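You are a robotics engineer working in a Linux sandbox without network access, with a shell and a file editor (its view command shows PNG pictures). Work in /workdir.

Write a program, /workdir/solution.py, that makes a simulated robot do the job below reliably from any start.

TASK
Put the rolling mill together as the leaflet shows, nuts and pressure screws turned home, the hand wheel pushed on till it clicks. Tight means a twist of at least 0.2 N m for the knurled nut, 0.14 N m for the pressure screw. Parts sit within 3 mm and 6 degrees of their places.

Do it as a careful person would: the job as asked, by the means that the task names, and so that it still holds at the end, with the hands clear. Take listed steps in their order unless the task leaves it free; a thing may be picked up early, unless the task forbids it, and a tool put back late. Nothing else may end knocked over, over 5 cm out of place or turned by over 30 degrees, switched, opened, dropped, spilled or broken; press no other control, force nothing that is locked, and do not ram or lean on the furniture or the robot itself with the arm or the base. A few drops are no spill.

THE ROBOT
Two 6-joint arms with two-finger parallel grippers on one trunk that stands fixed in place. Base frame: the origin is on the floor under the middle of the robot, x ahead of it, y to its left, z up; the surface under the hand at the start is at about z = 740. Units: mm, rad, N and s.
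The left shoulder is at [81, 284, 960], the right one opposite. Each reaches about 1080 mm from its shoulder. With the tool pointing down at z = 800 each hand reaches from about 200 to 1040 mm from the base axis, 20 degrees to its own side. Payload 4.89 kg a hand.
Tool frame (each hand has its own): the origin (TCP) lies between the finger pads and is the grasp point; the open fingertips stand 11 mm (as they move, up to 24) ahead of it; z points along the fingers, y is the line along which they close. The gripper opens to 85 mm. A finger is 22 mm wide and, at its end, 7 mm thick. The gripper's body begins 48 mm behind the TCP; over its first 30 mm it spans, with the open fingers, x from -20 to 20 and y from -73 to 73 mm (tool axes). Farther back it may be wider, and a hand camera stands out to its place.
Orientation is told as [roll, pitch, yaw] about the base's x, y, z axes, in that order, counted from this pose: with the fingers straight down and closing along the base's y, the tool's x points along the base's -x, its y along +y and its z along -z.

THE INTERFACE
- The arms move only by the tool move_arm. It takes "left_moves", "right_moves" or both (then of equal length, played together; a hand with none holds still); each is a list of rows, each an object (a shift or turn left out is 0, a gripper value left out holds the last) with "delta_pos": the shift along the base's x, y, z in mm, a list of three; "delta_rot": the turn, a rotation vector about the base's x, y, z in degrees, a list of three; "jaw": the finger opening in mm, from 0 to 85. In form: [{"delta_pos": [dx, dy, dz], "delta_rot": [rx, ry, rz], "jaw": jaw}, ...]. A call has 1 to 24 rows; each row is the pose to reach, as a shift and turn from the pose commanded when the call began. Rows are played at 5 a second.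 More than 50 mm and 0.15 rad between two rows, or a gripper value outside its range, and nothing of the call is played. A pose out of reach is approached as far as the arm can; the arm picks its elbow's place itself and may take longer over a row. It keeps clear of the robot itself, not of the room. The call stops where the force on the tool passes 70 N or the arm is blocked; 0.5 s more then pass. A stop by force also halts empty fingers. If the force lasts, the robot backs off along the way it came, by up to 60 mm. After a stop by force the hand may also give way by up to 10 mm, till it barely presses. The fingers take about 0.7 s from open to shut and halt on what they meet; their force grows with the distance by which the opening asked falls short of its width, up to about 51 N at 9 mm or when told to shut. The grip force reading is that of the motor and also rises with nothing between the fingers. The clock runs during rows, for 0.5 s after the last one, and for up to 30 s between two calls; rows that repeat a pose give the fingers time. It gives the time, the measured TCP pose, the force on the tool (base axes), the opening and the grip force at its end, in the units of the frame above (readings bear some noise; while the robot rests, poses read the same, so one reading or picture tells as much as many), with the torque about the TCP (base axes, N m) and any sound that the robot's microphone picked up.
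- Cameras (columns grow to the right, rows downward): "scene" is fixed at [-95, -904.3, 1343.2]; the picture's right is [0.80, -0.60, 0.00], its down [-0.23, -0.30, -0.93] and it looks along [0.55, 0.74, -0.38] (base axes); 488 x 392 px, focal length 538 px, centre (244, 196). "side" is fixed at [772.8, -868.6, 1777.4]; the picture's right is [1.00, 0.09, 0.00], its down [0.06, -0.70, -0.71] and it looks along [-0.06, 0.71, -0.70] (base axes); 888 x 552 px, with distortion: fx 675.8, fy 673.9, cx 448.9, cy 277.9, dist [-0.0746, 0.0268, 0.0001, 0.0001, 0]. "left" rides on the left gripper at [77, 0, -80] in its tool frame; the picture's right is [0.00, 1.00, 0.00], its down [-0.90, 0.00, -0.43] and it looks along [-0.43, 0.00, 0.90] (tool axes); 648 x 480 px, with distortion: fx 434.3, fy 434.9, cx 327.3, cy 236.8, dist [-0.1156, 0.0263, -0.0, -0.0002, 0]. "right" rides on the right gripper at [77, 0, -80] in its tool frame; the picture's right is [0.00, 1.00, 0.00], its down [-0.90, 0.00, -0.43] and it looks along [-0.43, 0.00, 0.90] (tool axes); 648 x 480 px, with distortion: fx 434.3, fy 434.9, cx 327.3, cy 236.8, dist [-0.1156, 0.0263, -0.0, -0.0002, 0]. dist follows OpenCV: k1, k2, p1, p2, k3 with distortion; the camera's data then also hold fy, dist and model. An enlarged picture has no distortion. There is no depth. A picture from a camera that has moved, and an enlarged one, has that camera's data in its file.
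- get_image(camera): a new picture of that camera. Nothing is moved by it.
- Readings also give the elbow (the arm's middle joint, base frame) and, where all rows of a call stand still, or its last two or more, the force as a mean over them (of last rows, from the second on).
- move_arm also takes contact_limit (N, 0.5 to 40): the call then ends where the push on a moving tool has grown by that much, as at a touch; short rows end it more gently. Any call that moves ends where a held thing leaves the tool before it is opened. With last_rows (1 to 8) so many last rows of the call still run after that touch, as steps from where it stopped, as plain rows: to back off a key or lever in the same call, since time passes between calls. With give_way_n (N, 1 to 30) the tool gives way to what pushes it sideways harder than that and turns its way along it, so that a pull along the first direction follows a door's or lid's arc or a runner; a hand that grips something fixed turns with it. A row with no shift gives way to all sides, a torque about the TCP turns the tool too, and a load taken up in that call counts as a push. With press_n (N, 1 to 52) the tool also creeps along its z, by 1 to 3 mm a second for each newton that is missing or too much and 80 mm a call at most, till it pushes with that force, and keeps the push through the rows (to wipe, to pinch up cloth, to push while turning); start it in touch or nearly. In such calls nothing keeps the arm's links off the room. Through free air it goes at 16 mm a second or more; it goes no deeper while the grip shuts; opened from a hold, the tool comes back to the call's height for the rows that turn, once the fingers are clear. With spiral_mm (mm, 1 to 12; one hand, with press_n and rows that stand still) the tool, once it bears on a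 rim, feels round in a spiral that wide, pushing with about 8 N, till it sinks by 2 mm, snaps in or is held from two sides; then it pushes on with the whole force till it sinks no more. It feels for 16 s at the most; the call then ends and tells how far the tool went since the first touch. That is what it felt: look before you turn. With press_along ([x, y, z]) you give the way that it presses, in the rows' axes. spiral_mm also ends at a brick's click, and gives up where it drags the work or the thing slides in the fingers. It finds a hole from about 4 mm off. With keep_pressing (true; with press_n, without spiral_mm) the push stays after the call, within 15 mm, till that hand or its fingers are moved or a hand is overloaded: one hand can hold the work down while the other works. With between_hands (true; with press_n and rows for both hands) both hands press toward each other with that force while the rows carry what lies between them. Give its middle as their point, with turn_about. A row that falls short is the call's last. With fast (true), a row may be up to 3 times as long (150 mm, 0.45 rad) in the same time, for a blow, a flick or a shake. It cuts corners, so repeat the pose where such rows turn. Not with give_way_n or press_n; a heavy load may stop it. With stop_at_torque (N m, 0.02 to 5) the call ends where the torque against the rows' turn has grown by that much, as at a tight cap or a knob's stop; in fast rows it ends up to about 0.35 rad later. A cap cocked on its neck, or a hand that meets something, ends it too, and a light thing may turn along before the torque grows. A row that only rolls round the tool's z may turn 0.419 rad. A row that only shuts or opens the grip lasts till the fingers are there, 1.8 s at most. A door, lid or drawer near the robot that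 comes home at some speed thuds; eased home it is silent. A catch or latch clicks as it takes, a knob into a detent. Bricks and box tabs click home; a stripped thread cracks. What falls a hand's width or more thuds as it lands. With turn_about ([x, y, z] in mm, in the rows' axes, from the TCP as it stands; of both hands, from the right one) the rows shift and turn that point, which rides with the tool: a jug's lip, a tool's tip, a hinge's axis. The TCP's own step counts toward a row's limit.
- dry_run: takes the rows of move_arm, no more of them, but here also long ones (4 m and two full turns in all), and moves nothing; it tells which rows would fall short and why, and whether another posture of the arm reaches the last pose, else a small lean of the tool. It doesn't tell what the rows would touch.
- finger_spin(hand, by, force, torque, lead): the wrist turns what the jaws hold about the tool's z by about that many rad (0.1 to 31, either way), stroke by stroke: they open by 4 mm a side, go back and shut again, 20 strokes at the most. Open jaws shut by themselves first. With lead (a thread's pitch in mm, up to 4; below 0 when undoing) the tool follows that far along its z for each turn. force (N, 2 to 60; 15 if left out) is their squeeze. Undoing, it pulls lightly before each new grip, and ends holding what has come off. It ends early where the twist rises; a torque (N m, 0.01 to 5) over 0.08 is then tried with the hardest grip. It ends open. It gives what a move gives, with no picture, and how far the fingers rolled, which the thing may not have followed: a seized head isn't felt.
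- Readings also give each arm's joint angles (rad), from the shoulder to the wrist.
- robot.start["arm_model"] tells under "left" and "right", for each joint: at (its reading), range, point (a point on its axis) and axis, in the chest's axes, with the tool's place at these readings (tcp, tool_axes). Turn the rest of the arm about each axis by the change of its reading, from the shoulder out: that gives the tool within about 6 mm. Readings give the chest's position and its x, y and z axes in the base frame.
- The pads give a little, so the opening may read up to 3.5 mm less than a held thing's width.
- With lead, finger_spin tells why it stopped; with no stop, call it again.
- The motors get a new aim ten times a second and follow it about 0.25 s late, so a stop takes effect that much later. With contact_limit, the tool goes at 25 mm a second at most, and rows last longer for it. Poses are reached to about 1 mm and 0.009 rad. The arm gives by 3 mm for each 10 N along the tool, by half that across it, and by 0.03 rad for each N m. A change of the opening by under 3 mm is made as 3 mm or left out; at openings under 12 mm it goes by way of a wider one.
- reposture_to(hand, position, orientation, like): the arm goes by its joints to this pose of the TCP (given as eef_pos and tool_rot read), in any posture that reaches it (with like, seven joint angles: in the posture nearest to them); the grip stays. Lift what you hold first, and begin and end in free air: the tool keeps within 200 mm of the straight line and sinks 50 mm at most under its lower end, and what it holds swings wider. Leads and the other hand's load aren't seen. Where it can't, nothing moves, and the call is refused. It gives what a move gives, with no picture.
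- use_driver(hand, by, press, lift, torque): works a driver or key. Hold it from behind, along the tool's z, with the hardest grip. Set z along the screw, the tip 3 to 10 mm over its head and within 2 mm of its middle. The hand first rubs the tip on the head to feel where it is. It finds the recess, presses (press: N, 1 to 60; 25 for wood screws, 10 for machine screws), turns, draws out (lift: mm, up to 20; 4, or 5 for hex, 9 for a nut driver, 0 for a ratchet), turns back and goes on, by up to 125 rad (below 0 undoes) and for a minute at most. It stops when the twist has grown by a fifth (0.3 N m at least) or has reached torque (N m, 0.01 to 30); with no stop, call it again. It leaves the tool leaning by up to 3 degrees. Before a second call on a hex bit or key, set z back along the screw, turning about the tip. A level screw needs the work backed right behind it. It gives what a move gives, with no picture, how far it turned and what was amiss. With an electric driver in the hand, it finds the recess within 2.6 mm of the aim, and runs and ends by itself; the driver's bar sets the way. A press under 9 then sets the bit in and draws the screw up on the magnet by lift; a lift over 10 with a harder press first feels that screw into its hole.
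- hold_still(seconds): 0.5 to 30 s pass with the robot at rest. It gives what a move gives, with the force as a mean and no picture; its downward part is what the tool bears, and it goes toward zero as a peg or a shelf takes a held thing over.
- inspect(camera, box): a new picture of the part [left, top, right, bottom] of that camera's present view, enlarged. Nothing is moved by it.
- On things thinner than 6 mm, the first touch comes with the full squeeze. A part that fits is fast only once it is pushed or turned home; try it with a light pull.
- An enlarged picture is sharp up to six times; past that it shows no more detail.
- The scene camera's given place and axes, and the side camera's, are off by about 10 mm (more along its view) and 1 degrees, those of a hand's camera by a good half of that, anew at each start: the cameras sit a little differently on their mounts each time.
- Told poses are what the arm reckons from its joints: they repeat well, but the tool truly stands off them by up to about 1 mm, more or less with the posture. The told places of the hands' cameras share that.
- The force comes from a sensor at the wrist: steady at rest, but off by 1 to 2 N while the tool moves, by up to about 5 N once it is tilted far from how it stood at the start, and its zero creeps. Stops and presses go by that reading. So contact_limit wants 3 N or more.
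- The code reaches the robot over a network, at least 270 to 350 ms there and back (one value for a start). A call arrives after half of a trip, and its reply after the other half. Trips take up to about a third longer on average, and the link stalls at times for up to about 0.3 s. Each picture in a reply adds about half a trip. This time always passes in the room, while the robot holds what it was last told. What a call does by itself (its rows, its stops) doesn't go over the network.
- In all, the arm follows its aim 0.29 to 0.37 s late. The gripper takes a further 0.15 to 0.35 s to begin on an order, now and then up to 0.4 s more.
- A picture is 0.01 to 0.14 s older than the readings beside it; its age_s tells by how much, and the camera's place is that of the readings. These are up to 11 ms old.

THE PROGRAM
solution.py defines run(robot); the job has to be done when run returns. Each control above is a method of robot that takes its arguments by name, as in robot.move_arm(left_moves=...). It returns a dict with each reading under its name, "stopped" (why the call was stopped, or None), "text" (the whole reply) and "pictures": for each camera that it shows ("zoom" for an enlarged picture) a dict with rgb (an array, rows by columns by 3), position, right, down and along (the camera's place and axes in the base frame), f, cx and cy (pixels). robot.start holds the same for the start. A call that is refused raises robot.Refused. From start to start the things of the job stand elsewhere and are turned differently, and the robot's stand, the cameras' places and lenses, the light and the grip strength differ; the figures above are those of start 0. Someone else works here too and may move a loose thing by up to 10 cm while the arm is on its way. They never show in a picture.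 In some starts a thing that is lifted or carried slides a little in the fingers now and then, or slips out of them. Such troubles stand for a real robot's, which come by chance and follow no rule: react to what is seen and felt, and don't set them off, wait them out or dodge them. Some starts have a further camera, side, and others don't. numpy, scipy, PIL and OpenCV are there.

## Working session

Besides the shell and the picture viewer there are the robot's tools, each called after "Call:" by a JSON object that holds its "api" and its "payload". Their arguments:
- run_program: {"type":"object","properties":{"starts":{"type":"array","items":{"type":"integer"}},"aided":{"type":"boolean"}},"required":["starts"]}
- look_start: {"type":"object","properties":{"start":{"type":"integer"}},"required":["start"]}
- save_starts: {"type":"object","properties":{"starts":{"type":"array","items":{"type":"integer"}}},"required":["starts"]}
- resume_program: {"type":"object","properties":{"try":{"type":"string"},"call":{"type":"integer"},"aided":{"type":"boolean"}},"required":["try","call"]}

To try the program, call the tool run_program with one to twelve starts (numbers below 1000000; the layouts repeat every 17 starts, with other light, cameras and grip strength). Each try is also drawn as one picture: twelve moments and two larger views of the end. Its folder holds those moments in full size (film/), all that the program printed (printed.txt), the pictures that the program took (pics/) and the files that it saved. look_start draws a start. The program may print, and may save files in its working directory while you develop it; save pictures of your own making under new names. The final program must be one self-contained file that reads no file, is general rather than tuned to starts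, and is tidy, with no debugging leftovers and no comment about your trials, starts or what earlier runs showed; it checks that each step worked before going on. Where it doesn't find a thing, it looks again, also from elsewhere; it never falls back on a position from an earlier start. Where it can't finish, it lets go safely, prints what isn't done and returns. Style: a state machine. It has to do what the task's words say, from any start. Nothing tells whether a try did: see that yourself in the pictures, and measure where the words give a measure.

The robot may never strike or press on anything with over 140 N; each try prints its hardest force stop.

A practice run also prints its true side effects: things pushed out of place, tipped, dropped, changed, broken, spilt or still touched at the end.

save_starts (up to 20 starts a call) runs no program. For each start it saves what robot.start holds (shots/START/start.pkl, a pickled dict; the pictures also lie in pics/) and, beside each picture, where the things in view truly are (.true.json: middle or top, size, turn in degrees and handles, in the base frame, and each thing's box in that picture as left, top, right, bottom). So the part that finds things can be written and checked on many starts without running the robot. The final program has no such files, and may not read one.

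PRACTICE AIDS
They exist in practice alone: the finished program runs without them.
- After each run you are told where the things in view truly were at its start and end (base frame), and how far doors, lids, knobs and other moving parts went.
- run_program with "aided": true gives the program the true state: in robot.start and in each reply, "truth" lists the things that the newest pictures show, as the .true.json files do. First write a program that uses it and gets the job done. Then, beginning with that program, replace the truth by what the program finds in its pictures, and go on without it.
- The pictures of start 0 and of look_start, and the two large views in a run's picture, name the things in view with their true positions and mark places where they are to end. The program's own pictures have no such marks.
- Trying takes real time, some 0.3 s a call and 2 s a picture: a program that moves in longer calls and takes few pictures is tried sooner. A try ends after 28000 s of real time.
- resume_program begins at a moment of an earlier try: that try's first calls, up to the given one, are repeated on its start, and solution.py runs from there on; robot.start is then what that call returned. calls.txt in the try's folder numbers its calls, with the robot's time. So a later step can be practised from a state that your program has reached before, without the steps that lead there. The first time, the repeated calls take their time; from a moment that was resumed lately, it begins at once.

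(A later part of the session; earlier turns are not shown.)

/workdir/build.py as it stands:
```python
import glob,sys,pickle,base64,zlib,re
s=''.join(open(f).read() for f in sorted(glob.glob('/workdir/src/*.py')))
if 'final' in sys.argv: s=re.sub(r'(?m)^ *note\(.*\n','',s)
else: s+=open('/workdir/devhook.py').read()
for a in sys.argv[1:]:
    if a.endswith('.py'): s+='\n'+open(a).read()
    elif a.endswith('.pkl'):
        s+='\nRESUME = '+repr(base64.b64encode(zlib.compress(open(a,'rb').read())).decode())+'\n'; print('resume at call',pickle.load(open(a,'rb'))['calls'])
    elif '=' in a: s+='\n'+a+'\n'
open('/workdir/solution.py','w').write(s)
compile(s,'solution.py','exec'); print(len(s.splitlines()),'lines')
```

```bash
cd /workdir; cat devhook.py dev.py ed.py x_drop.py t15.py drops.py show2.py; cat t11.py t7.py
```

```text
# ---- development only
import pickle as _pk, time as _time, builtins as _b, base64 as _b64, zlib as _zl, traceback as _tb
np.set_printoptions(precision=2, suppress=True, linewidth=200)
_count = itertools.count()
_calls = [0]; _clock = [0.0]
RESUME = None; STOP_AT = 99; EXTRA = None; STEPS = None; HOOK = None
def note(*a, **k):
    with open('log.txt', 'a') as f: _b.print(*[round(float(x), 2) if isinstance(x, (float, np.floating)) else x for x in a], file=f)
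def print(*a):
    note('!!', *a); _b.print(*[str(x)[:110] for x in a])
_picture = Hand.picture
def _saving(self, data):
    n = next(_count)
    d = dict(data, rgb=cv2.imencode('.png', np.asarray(data['rgb']))[1], side=self.side, told=TOLD_MOUNT, mount=self.mount, opening=self.opening,
             state=_dump(_job[0]) if _job and _job[0].bench else None)
    _pk.dump(d, open(f'p{n:03d}.pkl', 'wb'))
    note(f'  [p{n:03d} {self.side}]')
    return _picture(self, data)
Hand.picture = _saving
_job = []
class _Robot:
    def __init__(self, robot): self._r = robot; self.start = robot.start; self.Refused = robot.Refused
    def __getattr__(self, name):
        def call(**k):
            _calls[0] += 1
            try: r = getattr(self._r, name)(**k)
            except self.Refused as e: note(f'  #{_calls[0]} {name} REFUSED {e}'); raise
            if name not in ('get_image', 'inspect', 'dry_run'):
                side = k.get('hand') or ('left' if 'left_moves' in k else 'right'); rows = k.get(side + '_moves', ())
                o = ' '.join(f'{a[:7]}={np.round(b, 2)}' for a, b in k.items() if 'moves' not in a and a != 'hand')
                jaw = [round(x['jaw']) for x in rows if 'jaw' in x]; _clock[0] = r.get('clock', 0)
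                snd = [l for l in r['text'].splitlines() if any(w in l.lower() for w in ('sound', 'heard', 'click', 'thud', 'crack', 'leant', 'hardest'))]
                note(f"  #{_calls[0]} t={_clock[0]:.0f} {name[:4]} {side[0]}{len(rows)} {jaw or ''}{o} -> {np.array(r[side+'_eef_pos'])} F{np.array(r[side+'_ft_force'])} w{r[side+'_grip_width']} g{r[side+'_gripper_force']}",
                      ('STOP ' + r['stopped'][:90]) if r['stopped'] else '', *snd)
                if name != 'move_arm' or 'spiral_mm' in k: note('     TEXT', ' | '.join(l for l in r['text'].splitlines() if not l.startswith(('left', 'right', 'chest', 'clock'))), 'torque', r[side + '_wrist_torque'])
            return r
        return call
_KINDS = {k.name: k for k in [FRAME, LEAFLET, *HOLDERS, *PARTS]}
def _dump(job):
    th = job.bench.things; L = _LEAF[0]
    return dict(things=[(t.kind.name, t.place, t.loose, t.score) for t in th], done=[(L.index(s), th.index(t)) for s, t in job.done.items() if t in th], calls=_calls[0],
                held=job.hold and job.plan and (job.plan.thing.kind.name, job.hold.place), step=job.step and L.index(job.step),
                mounts=[((h.bias, h.looks), h.mount, h.aim) for h in job.hands], start=_START[0])
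_START = [None]; _LEAF = [None]
_advance = Job.advance
def _logged(self, state):
    if state.__name__ == 'next_step':
        _pk.dump(_dump(self), open(f'state{len(self.done):02d}_{_calls[0]}.pkl', 'wb'))
        if len(self.done) >= STOP_AT: return None
    else: note(f'== {state.__name__} step {len(self.done)} {self.name if self.step else ""} cpu {_time.process_time():.0f}')
    if HOOK: HOOK(self, state)
    new = _advance(self, state)
    if new and new.__name__ == 'approach':
        p = self.plan; note('plan', p.hand.side, p.thing.kind.name, p.thing.centre, 'tilt', angle_between(p.pick.tool[:3, 2], -Z), 'skew', p.pick.skew, 'w', p.grip.width, 'goal', None if p.goal is None else p.goal[:3, 3])
    return new
Job.advance = _logged
_real_run = run
_init = Job.__init__
def _init2(self, robot):
    _init(self, robot); _job.append(self); _LEAF[0] = self.steps
    if STEPS: self.steps = [self.steps[i] for i in STEPS] + [s for i, s in enumerate(self.steps) if i not in STEPS]
Job.__init__ = _init2
def run(robot):
    try: _dev_run(_Robot(robot))
    except Exception: note(_tb.format_exc()); raise
def _dev_run(robot):
    if RESUME is None:
        s = robot.start; _START[0] = {'arm_model': s['arm_model'], 'chest position': s['chest position']}
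        return _real_run(robot)
    d = _pk.loads(_zl.decompress(_b64.b64decode(RESUME))); _START[0] = d['start']; _calls[0] = d['calls']
    now = robot._r.hold_still(seconds=0.5); _calls[0] += 1
    robot.start = {**now, **d['start']}
    job = Job(robot)
    for h, (told, mount, aim) in zip(job.hands, d['mounts']): (h.bias, h.looks), h.mount, h.aim = told, mount, aim; h.read(now)
    things = [Thing(_KINDS[n], p, l, s) for n, p, l, s in d['things']]
    job.bench = Bench(things[0].place, job.hands); job.bench.frame, job.bench.leaflet = things[:2]; job.bench.things = things
    job.crew = Crew(job.hands, job.bench); job.done = {_LEAF[0][s]: things[i] for s, i in d['done']}
    if EXTRA: return EXTRA(job)
    job.run(job.next_step)
import pickle,glob,os,sys
def load(*names):
    g={'note':print}
    for f in sorted(glob.glob('/workdir/src/*.py')):
        if not names or os.path.basename(f)[0] in names: exec(compile(open(f).read(),f,'exec'),g)
    return g
globals().update(load(*os.environ.get('MODS','')))
from mont import mont
def campose(p):
    T=np.eye(4); R=np.c_[p['right'],p['down'],p['along']]; u,_,v=np.linalg.svd(R); T[:3,:3]=u@v; T[:3,3]=p['position']; return T
def toolpose(st,h):
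    return pose(*st[h+'_eef_pos'],*np.degrees(st[h+'_tool_rot']))@np.diag([-1.,1,-1,1])
def told_mount(start,h):
    s=pickle.load(open(f'/workdir/shots/{start}/start.pkl','rb')); return inverse(toolpose(s,h))@campose(s['pictures'][h])
def P(run,name,mounts=None,start=0):
    d=pickle.load(open(glob.glob(f'/workdir/runs/{run}*/{name}.pkl')[0],'rb')); st=d['state']
    h='left' if np.linalg.norm(d['position']-st['left_eef_pos'])<130 else 'right'
    m=told_mount(start,h)
    p=Picture(d,campose(d)@inverse(m),m if mounts is None else mounts[h]); p.hand=h; p.width=st[h+'_grip_width']; p.name=name
    return p
def draw(pic,items,scale=1,im=None):
    if im is None: im=cv2.resize(pic.rgb[...,::-1],None,fx=scale,fy=scale,interpolation=cv2.INTER_CUBIC)
    for it in items:
        sh,seen=it[:2]
        i,px,n=pic.outline(sh,seen,it[2] if len(it)>2 else ())
        for q in px: cv2.circle(im,tuple(np.round(((q+.5)*scale-.5)*16).astype(int)),12,(255,0,255),-1,cv2.LINE_AA,4)
    return im
def fitdims(build,dims,free,pics,places,spread,reaches,blockers=lambda k:()):
    """joint fit of poses and dimensions"""
    dims=dict(dims); spread=np.r_[spread,[2.0]*len(free)]; n=len(spread)-len(free); x=np.zeros(n)
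    for reach in reaches:
        sh=build(**dims); seen=places(x); nud=[places(x+.01*r) for r in np.eye(n)]
        dP=[]
        for f in free:
            e=build(**{**dims,f:dims[f]+.01}).edges[sh.index]; dP.append(e[:,0]+sh.share[:,None]*(e[:,1]-e[:,0]))
        A=[];g=[];w=[];W=[];sup=[]
        for k,p in enumerate(pics):
            i,px,nm=p.outline(sh,seen[k],blockers(k)); pts=sh.points[i]
            if len(i)<5: sup.append(0); continue
            sc=p.focal[0]/np.median(apply(seen[k],pts)[:,2]); wd=max(reach*sc,1.5)
            o,c=p.edge_offsets(px,nm,wd)
            J=[((p.pixels(apply(q[k],pts))-px)*nm).sum(1) for q in nud]+[((p.pixels(apply(seen[k],q[i]))-px)*nm).sum(1) for q in dP]
            A.append(np.array(J).T*100*spread); g.append(o); w.append(c/(1+.5*wd)**2); W.append(np.full(len(i),wd)); sup.append(np.mean(c*(np.abs(o)<max(.5*sc,1.2))))
        A=np.vstack(A); g,w,W=map(np.concatenate,(g,w,W)); st=np.zeros(len(spread))
        for t in (1,.6,.4,.3):
            r=w/(1+((g-A@st)/(t*W))**2)**2; N=A.T@(A*r[:,None])+np.eye(len(st)); st=np.linalg.solve(N,A.T@(r*g)-np.r_[x,np.zeros(len(free))]/spread)
        st*=spread; x=x+st[:n]
        for f,d in zip(free,st[n:]): dims[f]+=d
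    sd=np.sqrt(np.diag(np.linalg.inv(N)))*spread
    print('support',np.round(sup,2)); print(', '.join(f'{f}={dims[f]:.2f}({s:.2f})' for f,s in zip(free,sd[n:])))
    return x,dims
np.set_printoptions(precision=2,suppress=True,linewidth=200)

def PP(f):
    d=pickle.load(open(f,'rb')); d['rgb']=cv2.imdecode(d['rgb'],1)
    tool=camera_pose(d)@inverse(d['told']); p=Picture(d,tool,d['mount'],[(hand_shape(round(max(d['opening'],0)),False),tool)]); p.side=d['side']; p.opening=d['opening']
    return p
from tr import truth
KINDS={k.name:k for k in PARTS}
def truepose(t):
    k=KINDS[t['name']]; yaw=t['yaw']+(90 if 'roller' not in t['name'] else 0)
    if 'short' in t['name']: yaw=0
    return k,pose(*t['centre'],yaw=yaw)@pose(*-k.shape.centre)
def trueframe(s):
    lr=[t for t in truth(s%17) if t['name']=='long roller'][0]['centre']; return pose(round((lr[0]-7)/50)*50,round((lr[1]+290)/50)*50,740)

class FakeRobot: pass
ALLK={k.name:k for k in [FRAME,LEAFLET,*HOLDERS,*PARTS]}
def loadjob(f):
    d=pickle.load(open(f,'rb')); d=d.get('state',d)
    r=FakeRobot(); r.start={**pickle.load(open('/workdir/shots/0/start.pkl','rb')),**d['start']}
    job=Job(r)
    for h,(told,mount,aim) in zip(job.hands,d['mounts']): h.mount,h.aim,h.tool,h.angles=mount,aim,aim,h.joints(aim)
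    th=[Thing(ALLK[n],p,l,s) for n,p,l,s in d['things']]
    job.bench=Bench(th[0].place,job.hands); job.bench.frame=th[0]; job.bench.things=th; job.crew=Crew(job.hands,job.bench); job.done={job.steps[s]:th[i] for s,i in d['done']}; job.held=d['held']; job.step=None if d['step'] is None else job.steps[d['step']]
    return job
def why(b,hand,angles,opening,load=None):
    tool=hand.chain(angles)[0]; c,r=(q[:-2] for q in hand.bulk(tuple(angles))); hs=hand_shape(round(opening))
    o={'arm-'+n:s.nearest(apply(inverse(p),c),r) for n,s,p in [('room',ROOM,b.frame.place),('table',TABLE,b.frame.place)]+[(t.kind.name,t.kind.shape,t.place) for t in b.things]}
    o['arm-stand']=STAND.nearest(c[24:],r[24:]); o['other']=b.room_from_other_arm(hand,angles)
    for nm,sh,pl in [('hand',hs,tool)]+([('load',load.shape,tool@load.place)] if load else []):
        o[nm+'-h']=b.height(sh,pl)
        for n,s,p in [('room',ROOM,b.frame.place),('stand',STAND,np.eye(4))]+[(t.kind.name,t.kind.shape,t.place) for t in b.things]: o[nm+'-'+n]=min(o.get(nm+'-'+n,99),sh.gap(pl,s,p))
    k=min(o,key=o.get); return k,round(o[k],1)
def sub(f,a,b):
    f='/workdir/src/'+f; s=open(f).read(); assert s.count(a)==1,(f,s.count(a),a); open(f,'w').write(s.replace(a,b))
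# practice only: drop each part once on its way, and see whether it is found and taken again
_rng = np.random.default_rng(int(_time.time()))
_dropped = {}
ONLY = None
def _carry(self):
    step = self.step
    if step not in _dropped:
        self.seating = self.planner.seating(self.hand, self.hold.place, self.plan.grip.width, 0.7)
        if self.seating is not None and _rng.random() < 0.8:
            self.crew.park(self.bench.other(self.hand))
            path = self.bench.route(self.hand, shifted(self.seating.tool, -(step.entry + 10) * self.way), self.hand.opening, self.hold)
            if path: self.hand.follow(path[:1 + int(len(path) * _rng.random() ** 1.5)])
        at = self.hand.tool @ self.hold.place
        _dropped[step] = f'{self.name[:8]}@{apply(inverse(self.bench.frame.place), apply(at, step.kind.shape.centre)).round()}'
        note('DROP', _dropped[step]); self.hand.set_jaw(self.hold.width + 12); self.hand.follow([self.hand.aim] * 3, jaw=0)
        self._was = self.plan.thing; self._others = [t for t in self.at_hand()]
        raise Trouble('dropped')
    return _result(self, 'ok')
def _result(self, how):
    note('RESULT', how, _dropped.get(self.step)); _b.print(how, _dropped.get(self.step), {k.__name__[:6]: v for k, v in self.visits.items() if k.__name__ in ('search', 'put_down')}, end='; ')
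    if self.hold and self.hold.lasts:
        self.visits.clear()
        try: self.put_back()()
        except Trouble: self.let_go()
    self.done[self.step] = None
    if how != 'ok' and self.lacking(): self.steps = [s for s in self.steps if s is not self.step]
    self._others = []
    return self.next_step
def _give_up(self): return _result(self, 'FAIL')
_at_hand = Job.at_hand
Job.at_hand = lambda self: [t for t in _at_hand(self) if t not in getattr(self, '_others', [])]
_search = Job.search
def _search1(self):
    if self.visits[self.search] > 2 or self.visits[self.search] > 1 and self.lacking() and not self.plan: return self.give_up
    return _search(self)
_carry.__name__, _give_up.__name__, _search1.__name__ = 'carry', 'give_up', 'search'
Job.carry, Job.give_up, Job.search, Job.review = _carry, _give_up, _search1, Job.finish
Job.loose_kinds = lambda self: [k for k in [*HOLDERS, *PARTS] if k in self.lacking() and not any(k in dict(h.contents) for h in self.lacking()) or k.stand is None and not k.contents]
def print(*a): note('!!', *a)
# regrip chains from every resting face at random spots: t15.py N kind...
from dev import *
from t7 import world
import time
N=int(sys.argv[1]); rng=np.random.default_rng(1); steps=leaflet()
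for step in steps:
    k=step.kind
    if step is not [s for s in steps if s.kind is k][0] or sys.argv[2:] and not any(a in k.name for a in sys.argv[2:]): continue
    for i,rest in enumerate(k.rests):
        out=[]; t0=time.time()
        for n in range(N):
            s=int(rng.integers(17)); b=world(s)
            for st in steps[:steps.index(step)]:
                t=[t for t in b.things if t.loose and t.kind is st.kind][0]; t.place=b.frame.place@st.seat; t.loose=False
            t=[t for t in b.things if t.loose and t.kind is k][0]; c=apply(inverse(b.frame.place),t.centre)
            while True:
                xy=c[:2]+rng.normal(0,55,2); t.place=b.frame.place@pose(*xy,yaw=rng.uniform(0,360))@rest
                if b.room_round(k.shape,t.place,[t])>2 and xy[0]>-225 and xy[1]<510: break
            gap=b.room_round(k.shape,t.place,[t]); r=''
            for m in range(6):
                P_=Planner(b,step); pl=P_.plan([t])
                if pl is None: r+=f'X(gap{gap:.0f},x{t.centre[0]:.0f})'; break
                if pl.goal is None: r+='.'; break
                pl.thing.place=pl.goal; r+='r' if pl.thing is t else 'm'
            out.append(r)
        print(k.name[:9],i,np.round(k.downs[i],1),sum(i in usable_rests(k,g) for g in k.grips),P_.regrips.get(i),' '.join(out),round(time.time()-t0),flush=True)
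import sys,glob,re
for f in sorted(glob.glob(f'runs/{sys.argv[1]}*/log.txt')):
    L=open(f).read().splitlines(); cur=None
    for l in L:
        if l.startswith('DROP'): cur=[l[5:]]; pics=[]
        elif cur is not None:
            m=re.match(r'  \[p(\d+)',l)
            if m: pics.append(int(m[1]))
            if l.startswith('!!'): cur.append('!'+l[12:52])
            if l.startswith('plan'): cur.append(re.sub(r'\.\d+|plan |\s+(?=\s)|eft|ight|skew 0 ','',l).replace('goal','>'))
            if l.startswith('RESULT'):
                if 'FAIL' in l or len(sys.argv)>2: print(f[5:16],l[7:11],f'p{pics[0]}-{pics[-1]}' if pics else '',' | '.join(cur[:6]))
                cur=None
# show2.py RUN:n[o][z] ...   tiles from several runs, at 2/3 size
from dev import *
K={k.name:k for k in [FRAME,LEAFLET,*HOLDERS,*PARTS]}; ims=[]
for arg in sys.argv[1:]:
    if ':' in arg: r,arg=arg.split(':'); run=glob.glob(f'runs/{r}')[0]
    n=int(arg.rstrip('oz')); f=f'{run}/p{n:03d}.pkl'; p=PP(f); st=pickle.load(open(f,'rb'))['state']; items=[]
    if 'o' in arg and st:
        sol=[(K[k].shape,T) for k,T,_,_ in st['things']]
        if st['held']: sol.append((K[st['held'][0]].shape,p.tool@st['held'][1]))
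        items=[(s,inverse(p.camera)@T,[x for x in sol if x[1] is not T]) for s,T in sol]
    im=draw(p,items,1)
    im=im[80:400,108:540] if 'z' in arg else cv2.resize(im,(432,320),interpolation=cv2.INTER_AREA)
    im=np.ascontiguousarray(im); cv2.putText(im,run.split('start')[1]+':'+arg,(5,18),0,.6,(0,255,255),2); ims.append(im)
mont(ims,3,'view/a.png',1)
# kinematic dry run of the whole state machine: t11.py layout[:seed] ...
import dev,time,sys
from dev import *
from t7 import world
from types import SimpleNamespace as NS
G=Job.advance.__globals__
class Fake:
    Refused=KeyError
    def __init__(s,start): s.start=start; s.rows=0
    def reply(s,h,T,w):
        a=h.joints(T)
        if a is None: raise Trouble('UNREACHABLE')
        return {'stopped':None,'text':'heard: snap rose to the torque',h.side+'_eef_pos':T[:3,3],h.side+'_tool_rot':Rotation.from_matrix((T@pose(pitch=-180))[:3,:3]).as_euler('xyz'),h.side+'_joint angles':np.insert(a,2,0),h.side+'_grip_width':w,h.side+'_gripper_force':0}
    def move_arm(s,**k):
        h=s.job.hands['left_moves' not in k]; rows=k[h.side+'_moves']; w=rows[0].get('jaw',h.opening); s.rows+=len(rows); last=h.aim
        for r in rows:
            T=moved(h.aim,np.r_[r['delta_pos'],r['delta_rot']]); d=difference(last,T); last=T
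            assert np.linalg.norm(d[:3])<50 and np.linalg.norm(d[3:])<8.59,d
        if w==0: w=s.job.plan.grip.width
        return s.reply(h,T,w)
    def finger_spin(s,hand,**k):
        h=s.job.hand; return s.reply(h,s.job.seating.tool,h.opening)
class FHold:
    lasts=True
    def __init__(s,hand,bench,shape,places): s.shape,s.place,s.width=shape,inverse(hand.tool)@places[0]@twist(rng.normal(size=6)*.3),hand.opening
    def follow(s,p): return 0
G['Hold']=FHold; G['note']=lambda *a:None
Hand.look=lambda h:NS(tool=h.tool)
Crew.sighting=lambda s,p:NS(locate=lambda k,pl,but=None:Thing(k,pl),reconsider=lambda t,s,k:s)
Crew.frame_in=lambda s,p,x:s.bench.frame.place
Crew.refresh=lambda s,p,k,u=True:[]
def find(s,step,hand):
    p=next(s.examine(step.kind,s.bench.frame.place@step.seat,hand),None)
    if p is None: out.append('NOVIEW')
    return 9 if step.thread and not job.tight else 0
Crew.find_in_seat=find
_ex=Bench.explore
def ex(s,*a):
    t=time.time(); r=_ex(s,*a); out.append(f'X{"" if r else "FAIL"}{len(job.done)}:{time.time()-t:.0f}s'); return r
Bench.explore=ex
_fg=Job.forget
Job.search=lambda s:(s.bench.things.append(s.plan.thing) if s.plan and s.plan.thing not in s.bench.things else 0,s.choose)[1]
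G['print']=lambda *a:out.append(f'[{len(job.done)} {str(a[0])[:60]}]')
for arg in sys.argv[1:]:
    s,seed=(list(map(int,arg.split(':')))+[0])[:2]; rng=np.random.default_rng(seed); out=[]; t0=time.time()
    b=world(s); r=Fake(pickle.load(open(f'shots/{s}/start.pkl','rb'))); job=r.job=Job(r); b.hands=job.hands; job.bench=b; job.crew=Crew(job.hands,b)
    free=[t for t in b.things if t.loose and t.kind.stand is None]
    for t in free[-1:]+(list(rng.choice(free,4)) if seed else []):   # the unseen nut, and things moved by someone
        old=t.place
        for k in range(200):
            t.place=(b.frame.place@pose(rng.uniform(-220,200),rng.uniform(-200,300)) if t is free[-1] else shifted(old,np.r_[rng.uniform(-70,70,2),0])@pose(yaw=rng.uniform(-30,30)))
            c=apply(inverse(b.frame.place),t.centre)
            if b.room_round(t.kind.shape,t.place,[t])>15 and c[0]>-225 and c[1]<500: break
        else: t.place=old
    job.run(job.survey)
    out=[o for i,o in enumerate(out) if o not in out[max(0,i-1):i]]
    if 'Not done' in out[-1]: out.append(str([(t.kind.name[:5],apply(inverse(b.frame.place),t.centre).round().tolist()) for t in job.at_hand()])+str(b.frame.place[:2,3]))
    print(arg,' '.join(out),r.rows,'rows',round(time.time()-t0),'s',flush=True)
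from dev import *
import time
class R: pass
def world(s):
    r=R(); r.start=pickle.load(open(f'shots/{s}/start.pkl','rb'))
    H=[Hand(r,x) for x in ('left','right')]; F=trueframe(s); b=Bench(F,H); L=pickle.load(open('leaflets.pkl','rb'))[s]; b.leaflet.place=F@pose(L[0],L[1],yaw=L[2])
    for t in truth(s):
        k,T=truepose(t)
        if 'roller' not in k.name: T[2,3]=740; b.things.append(Thing(k,T))
    for k,T in zip(HOLDERS,(pose(50,-284),pose(-123,-384),pose(104.5,240))):
        b.things.append(Thing(k,F@T,False)); b.things+=[Thing(c,F@T@q) for c,q in k.contents]
    b.things.append(Thing(NUT,F@pose(-200,-200)))
    for h in H: h.angles=h.joints(h.parking)
    return b
def tilt(T): return round(angle_between(T[:3,2],-Z))
if __name__=='__main__':
  for s in map(int,sys.argv[1:]):
    b=world(s); out=[]; t00=time.time()
    for step in leaflet():
        for k in range(4):
            things=[t for t in b.things if t.loose and t.kind is step.kind]
            if not things: b.things.append(Thing(step.kind,b.frame.place@step.seat,False)); out.append('(none)'); break
            t0=time.time(); P_=Planner(b,step); pl=P_.plan(things); dt=time.time()-t0
            if pl is None: out.append(f'FAIL {step.kind.name} {[t.centre.round() for t in things]}'); things[0].place=b.frame.place@step.seat; things[0].loose=False; break
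            txt=f'{step.kind.name[:4]}:{pl.hand.side[0]}{tilt(pl.pick.tool)}'+(f'S{pl.pick.skew}' if pl.pick.skew else '')+('' if pl.grip.firm else 'nf')
            if pl.goal is not None: pl.thing.place=pl.goal; out.append(txt+f'>RELAY{pl.goal[:2,3].round()}({dt:.0f}s)'); continue
            se=P_.seating_for(pl.hand,pl.grip)
            (tilt(pl.pick.tool)+tilt(se.tool)>0 or dt>3) and out.append(txt+f'/{tilt(se.tool)}'+(f'd{se.drop:.0f}' if se.drop else '')+(f'({dt:.0f}s)' if dt>3 else ''))
            pl.thing.place=b.frame.place@step.seat; pl.thing.loose=False
            if step.thread and not P_.turning(): out.append('TURNFAIL')
            if step.clicks: q=P_.push(pl.thing); out.append('push'+(q[0].side[0]+str(tilt(q[1].tool)) if q else 'FAIL'))
            break
    print(s,' '.join(out),round(time.time()-t00),flush=True)
```

```bash
cd /workdir; export OMP_NUM_THREADS=1 OPENBLAS_NUM_THREADS=1; python3 build.py; (timeout 500 python3 t15.py 4 saddle double arch plate > o1.txt &  timeout 500 python3 t15.py 4 nut screw feed guard roller > o2.txt; wait); cat o1.txt o2.txt; python3 drops.py 029
```

```text
2286 lines
saddle be 0 [-0. -0. -1.] 24 0 r. . . . 3
saddle be 1 [0. 1. 0.] 32 None mX(gap16,x508) mX(gap8,x461) X(gap30,x429) mX(gap9,x675) 9
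saddle be 2 [1. 0. 0.] 38 1 rrrrrr rr. rrrrrr rrrrrr 16
saddle be 3 [0. 0. 1.] 8 2 rr. rrrrrr rrrrrr rr. 14
double be 0 [-0. -0. -1.] 56 0 . . . . 1
double be 1 [0. 1. 0.] 16 1 r. r. r. r. 6
double be 2 [1. 0. 0.] 22 1 r. r. rr. r. 11
arch bear 0 [-0. -0. -1.] 56 0 . . . . 1
arch bear 1 [0. 1. 0.] 32 1 r. rr. rrrrrr rrrrrr 26
arch bear 2 [1. 0. 0.] 38 0 . r. r. r. 14
arch bear 3 [0. 0. 1.] 30 1 rr. r. rr. rr. 23
bridge pl 0 [-0. -0. -1.] 32 0 . . . . 3
bridge pl 1 [0. 1. 0.] 3 None X(gap30,x601) X(gap30,x651) mmX(gap7,x619) X(gap13,x717) 10
long roll 0 [-0. -0. -1.] 14 0 . . . . 3
short rol 0 [-0. -0. -1.] 14 0 . . . . 1
knurled n 0 [-0. -0. -1.] 20 0 . . . . 10
knurled n 1 [0. 0. 1.] 4 None X(gap30,x948) X(gap30,x356) X(gap30,x389) X(gap30,x884) 45
knurled n 2 [1. 0. 0.] 43 0 r. r. . r. 74
pressure  0 [0. 0. 1.] 1 None X(gap11,x951) X(gap9,x636) X(gap2,x878) X(gap5,x814) 5
pressure  1 [ 1.   0.  -0.3] 32 0 r. . . . 6
feed tabl 0 [-0. -0. -1.] 135 0 r. r. . . 19
feed tabl 1 [0. 0. 1.] 0 None X(gap30,x646) X(gap21,x484) mX(gap13,x573) X(gap11,x480) 35
feed tabl 2 [ 0.   1.  -0.5] 15 1 r. r. r. r. 23
feed tabl 3 [ 1.   0.  -0.5] 82 0 r. r. r. . 25
gear guar 0 [-0. -0. -1.] 70 0 . r. . r. 3
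gear guar 1 [0. 1. 0.] 6 None rrrrrr r. rrrrrr X(gap30,x967) 19
gear guar 2 [-0. -1. -0.] 8 0 X(gap30,x724) r. r. r. 6
gear guar 3 [1. 0. 0.] 13 1 rr. rr. r. rr. 8
gear guar 4 [-1. -0. -0.] 13 1 X(gap30,x912) X(gap30,x979) rr. rr. 7
gear guar 5 [0. 0. 1.] 10 2 rrrrr. rrrr. rr. rrrr. 14
029_start14 FAIL p22-46 saddle b@[-46. 104. 207.] | !dropped | l saddle bearing [468 302 749] tilt 30 w 30 > [415 -56 761] | l saddle bearing [408 -49 761] tilt 45 w 30 > [503 -54 761] | l saddle bearing [494 -49 761] tilt 50 w 30 > [547 277 761] | l saddle bearing [537 280 761] tilt 45 w 30 > [485 -44 761]
029_start14 FAIL p49-75 saddle b@[  0. -52. 200.] | !dropped | !no saddle bearing is in sight
029_start14 FAIL p84-110 double b@[ -0.  52. 192.] | !dropped | !no double bearing is in sight
029_start14 FAIL p113-139 double b@[117. 247. 210.] | !dropped | !no double bearing is in sight
029_start14 FAIL p142-170 short ro@[  95. -276.  183.] | !dropped | l short roller [ 562 -230 760] tilt 12 w 40 > None | !no way is found to take the short roller | !no way is found to take the short roller
029_start14 FAIL p211-240 knurled @[ 35.  52. 180.] | !dropped | l knurled nut [561 224 751] tilt 30 skew -15 w 24 > [433 -15 751] | !the knurled nut is not where it was | l knurled nut [559 242 751] tilt 15 skew -28 w 24 > [435 -24 751] | !the knurled nut is not where it was
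029_start14 FAIL p243-280 knurled @[-213.  -43.   48.] | !dropped | l knurled nut [519 242 751] tilt 33 skew 15 w 24 > [433 -15 751] | !the knurled nut is not where it was | l knurled nut [560 242 751] tilt 33 skew -15 w 24 > [436 -13 751] | !the knurled nut is not where it was
029_start14 FAIL p283-318 knurled @[-35.  52. 180.] | !dropped | l knurled nut [520 242 751] tilt 15 skew 28 w 24 > [433 -15 751] | !the knurled nut is not where it was | l knurled nut [559 241 751] tilt 15 skew -28 w 24 > [436 -13 751] | !the knurled nut is not where it was
029_start14 FAIL p327-334 pressure@[107. 275. 100.] | !dropped | !no way is found to take the pressure scr
029_start14 FAIL p337-351 pressure@[111. 204. 127.] | !dropped
029_start14 FAIL p370-379 feed tab@[  22. -121.  206.] | !dropped | !no way is found to take the feed table
029_start14 FAIL p397-424 hand whe@[ -50. -274.  192.] | !dropped | !no hand wheel is in sight
029_start3/ FAIL p28-52 saddle b@[-119.   78.  212.] | !dropped | r saddle bearing [392 189 761] tilt 50 w 30 > [709 -70 761] | r saddle bearing [709 -80 761] tilt 50 w 30 > [ 445 -209 761] | r saddle bearing [ 450 -200 761] tilt 50 w 30 > [709 -70 761] | r saddle bearing [709 -80 761] tilt 50 w 30 > [ 445 -209 761]
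029_start3/ FAIL p55-62 long rol@[   9. -290.   96.] | !dropped | !no way is found to take the long roller | !no way is found to take the long roller
029_start3/ FAIL p71-97 double b@[ -0. -52. 210.] | !dropped | !no double bearing is in sight
029_start3/ FAIL p100-129 short ro@[  96. -275.   96.] | !dropped | !no short roller is in sight
029_start3/ FAIL p132-158 arch bea@[  0.  52. 187.] | !dropped | !no arch bearing is in sight
029_start3/ FAIL p179-180 knurled @[-169.    9.  198.] | !dropped | !no way is found to take the knurled nut | !no way is found to take the knurled nut
029_start3/ FAIL p207-230 pressure@[ -0. -52. 200.] | !dropped | !no pressure screw is in sight
029_start3/ FAIL p248-253 feed tab@[  -6. -279.  215.] | !dropped | l knurled nut [515 -22 747] tilt 0 w 24 > [709 99 739] | !no way is found to take the feed table | !no way is found to take the feed table
029_start5/ FAIL p22-46 saddle b@[-161.  290.  149.] | !dropped | l saddle bearing [342 362 749] tilt 0 w 30 > [532 260 759] | l saddle bearing [532 260 749] tilt 0 w 30 > [403 350 759] | l saddle bearing [403 350 749] tilt 0 w 30 > [532 260 759] | l saddle bearing [532 260 749] tilt 0 w 30 > [403 350 759]
029_start5/ FAIL p71-92 double b@[152.  25. 180.] | !dropped | !the left arm was stopped on its way: the
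029_start5/ FAIL p104-130 short ro@[ 51. -66. 226.] | !dropped | !no short roller is in sight
029_start5/ FAIL p133-159 arch bea@[ -0.  52. 187.] | !dropped | !no arch bearing is in sight
029_start5/ FAIL p184-185 knurled @[-12. 157.  78.] | !dropped | !no way is found to take the knurled nut | !no way is found to take the knurled nut
029_start5/ FAIL p188-217 knurled @[-89. -55. 205.] | !dropped | !no knurled nut is in sight
029_start5/ FAIL p252-275 pressure@[ 18. -26. 196.] | !dropped | !no pressure screw is in sight
```

```bash
cd /workdir; ls runs | sed 's/_start.*//' | sort | uniq -c | tr '\n' ' '; echo; for f in runs/0[0-2]*/log.txt; do case $f in *029*) continue;; esac; awk -v f=$f '/^== /{st=$0} /^plan/{pl=$0} /left the tool/{print f; print "   " st; print "   " pl; print "   " substr($0,1,170)}' $f; done | cut -c1-190
```

```text
      1 002       1 003       1 004       1 005       1 006       1 007       1 008       1 009       8 010       1 011       1 012       1 013       2 014       1 015       2 016       1 017       1 018       1 019       4 020       6 021       3 022       1 023       1 024       1 025      10 026       1 027       1 028       3 029 
runs/011_start0/log.txt
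   == carry step 3 double bearing cpu 23
   plan left [610.35 347.96 760.29] tilt 0.03 w 30 goal None
     #107 t=216 move_a l11  -> [630.2 319.  933.8] F[ 0.  -0.4  0.6] w0.0 STOP stopped in row 5 (left hand): the held thing left the tool; the comman
runs/011_start0/log.txt
   == carry step 3 double bearing cpu 23
   plan left [610.35 347.96 760.29] tilt 0.03 w 30 goal None
   Trouble: the left arm was stopped on its way: stopped in row 5 (left hand): the held thing left the tool; the commanded pose is now the measured one
runs/012_start0/log.txt
   == carry step 3 double bearing cpu 1
   plan left [610.35 347.96 760.29] tilt 0.03 w 30 goal None
     #108 t=217 move_a l11  -> [629.6 319.5 932.8] F[ 0.2 -0.3  0.3] w0.0 STOP stopped in row 5 (left hand): the held thing left the tool; the comman
runs/012_start0/log.txt
   == carry step 3 double bearing cpu 1
   plan left [610.35 347.96 760.29] tilt 0.03 w 30 goal None
   Trouble: the left arm was stopped on its way: stopped in row 5 (left hand): the held thing left the tool; the commanded pose is now the measured one
runs/021_start19/log.txt
   == grasp step 15 pressure screw cpu 44
   plan left pressure screw [906.32 304.76 766.06] tilt 0.04 skew 0 w 34 goal None
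     #379 t=1653 move l3  -> [904.3 303.9 844.5] F[ 0.9 -1.1  0. ] w23.1 g1.5 STOP stopped in row 3 (left hand): the held thing left the tool; the commanded pose is now the 
runs/021_start20/log.txt
   == carry step 1 saddle bearing cpu 16
   plan left saddle bearing [709.45  99.32 749.35] tilt 0.0 skew 0 w 30 goal None
     #74 t=157 move l11  -> [589.8  56.1 960.3] F[ 0.1  0.1 -0.3] w0.0 g34.2 STOP stopped in row 9 (left hand): the held thing left the tool; the commanded pose is now the  
runs/021_start20/log.txt
   == carry step 1 saddle bearing cpu 16
   plan left saddle bearing [709.45  99.32 749.35] tilt 0.0 skew 0 w 30 goal None
   !! Setback: the left arm was stopped on its way: stopped in row 9 (left hand): the held thing left the tool; the commanded pose is now the measured one
runs/021_start20/log.txt
   == grasp step 8 bridge plate cpu 26
   plan left bridge plate [471.7  527.65 745.28] tilt 4.99 skew 0 w 24 goal None
     #214 t=437 move l3  -> [472.1 526.9 807.3] F[0.5 0.3 0.3] w0.0 g34.3 STOP stopped in row 3 (left hand): the held thing left the tool; the commanded pose is now the 
runs/021_start20/log.txt
   == carry step 9 bridge plate cpu 30
   plan left bridge plate [669.35 -50.76 745.35] tilt 0.0 skew 0 w 24 goal None
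     #251 t=512 move l17  -> [615.2  -2.6 962.3] F[ 0.4 -0.1  0.4] w0.0 g35.2 STOP stopped in row 11 (left hand): the held thing left the tool; the commanded pose is now the
runs/021_start20/log.txt
   == carry step 9 bridge plate cpu 30
   plan left bridge plate [669.35 -50.76 745.35] tilt 0.0 skew 0 w 24 goal None
   !! Setback: the left arm was stopped on its way: stopped in row 11 (left hand): the held thing left the tool; the commanded pose is now the measured one
runs/026_start12/log.txt
   == carry step 12 knurled nut cpu 34
   plan left knurled nut [470.8   39.03 748.16] tilt 0.03 skew 0 w 24.8 goal None
     #255 t=856 move l11  -> [475.1  37.  929.5] F[ 0.2  0.3 -0.6] w0.0 g43.1 STOP stopped in row 5 (left hand): the held thing left the tool; the commanded pose is now the 
runs/026_start12/log.txt
   == carry step 12 knurled nut cpu 34
   plan left knurled nut [470.8   39.03 748.16] tilt 0.03 skew 0 w 24.8 goal None
   !! Setback: the left arm was stopped on its way: stopped in row 5 (left hand): the held thing left the tool; the commanded pose is now the measured one
runs/026_start15/log.txt
   == grasp step 1 saddle bearing cpu 23
   plan left saddle bearing [566.83 220.48 750.92] tilt 30.0 skew 0 w 30 goal [662.36 283.32 763.42]
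     #83 t=188 move l3  -> [563.4 231.5 809.3] F[-0.3  0.  -0.3] w0.0 g34.5 STOP stopped in row 3 (left hand): the held thing left the tool; the commanded pose is now the 
```

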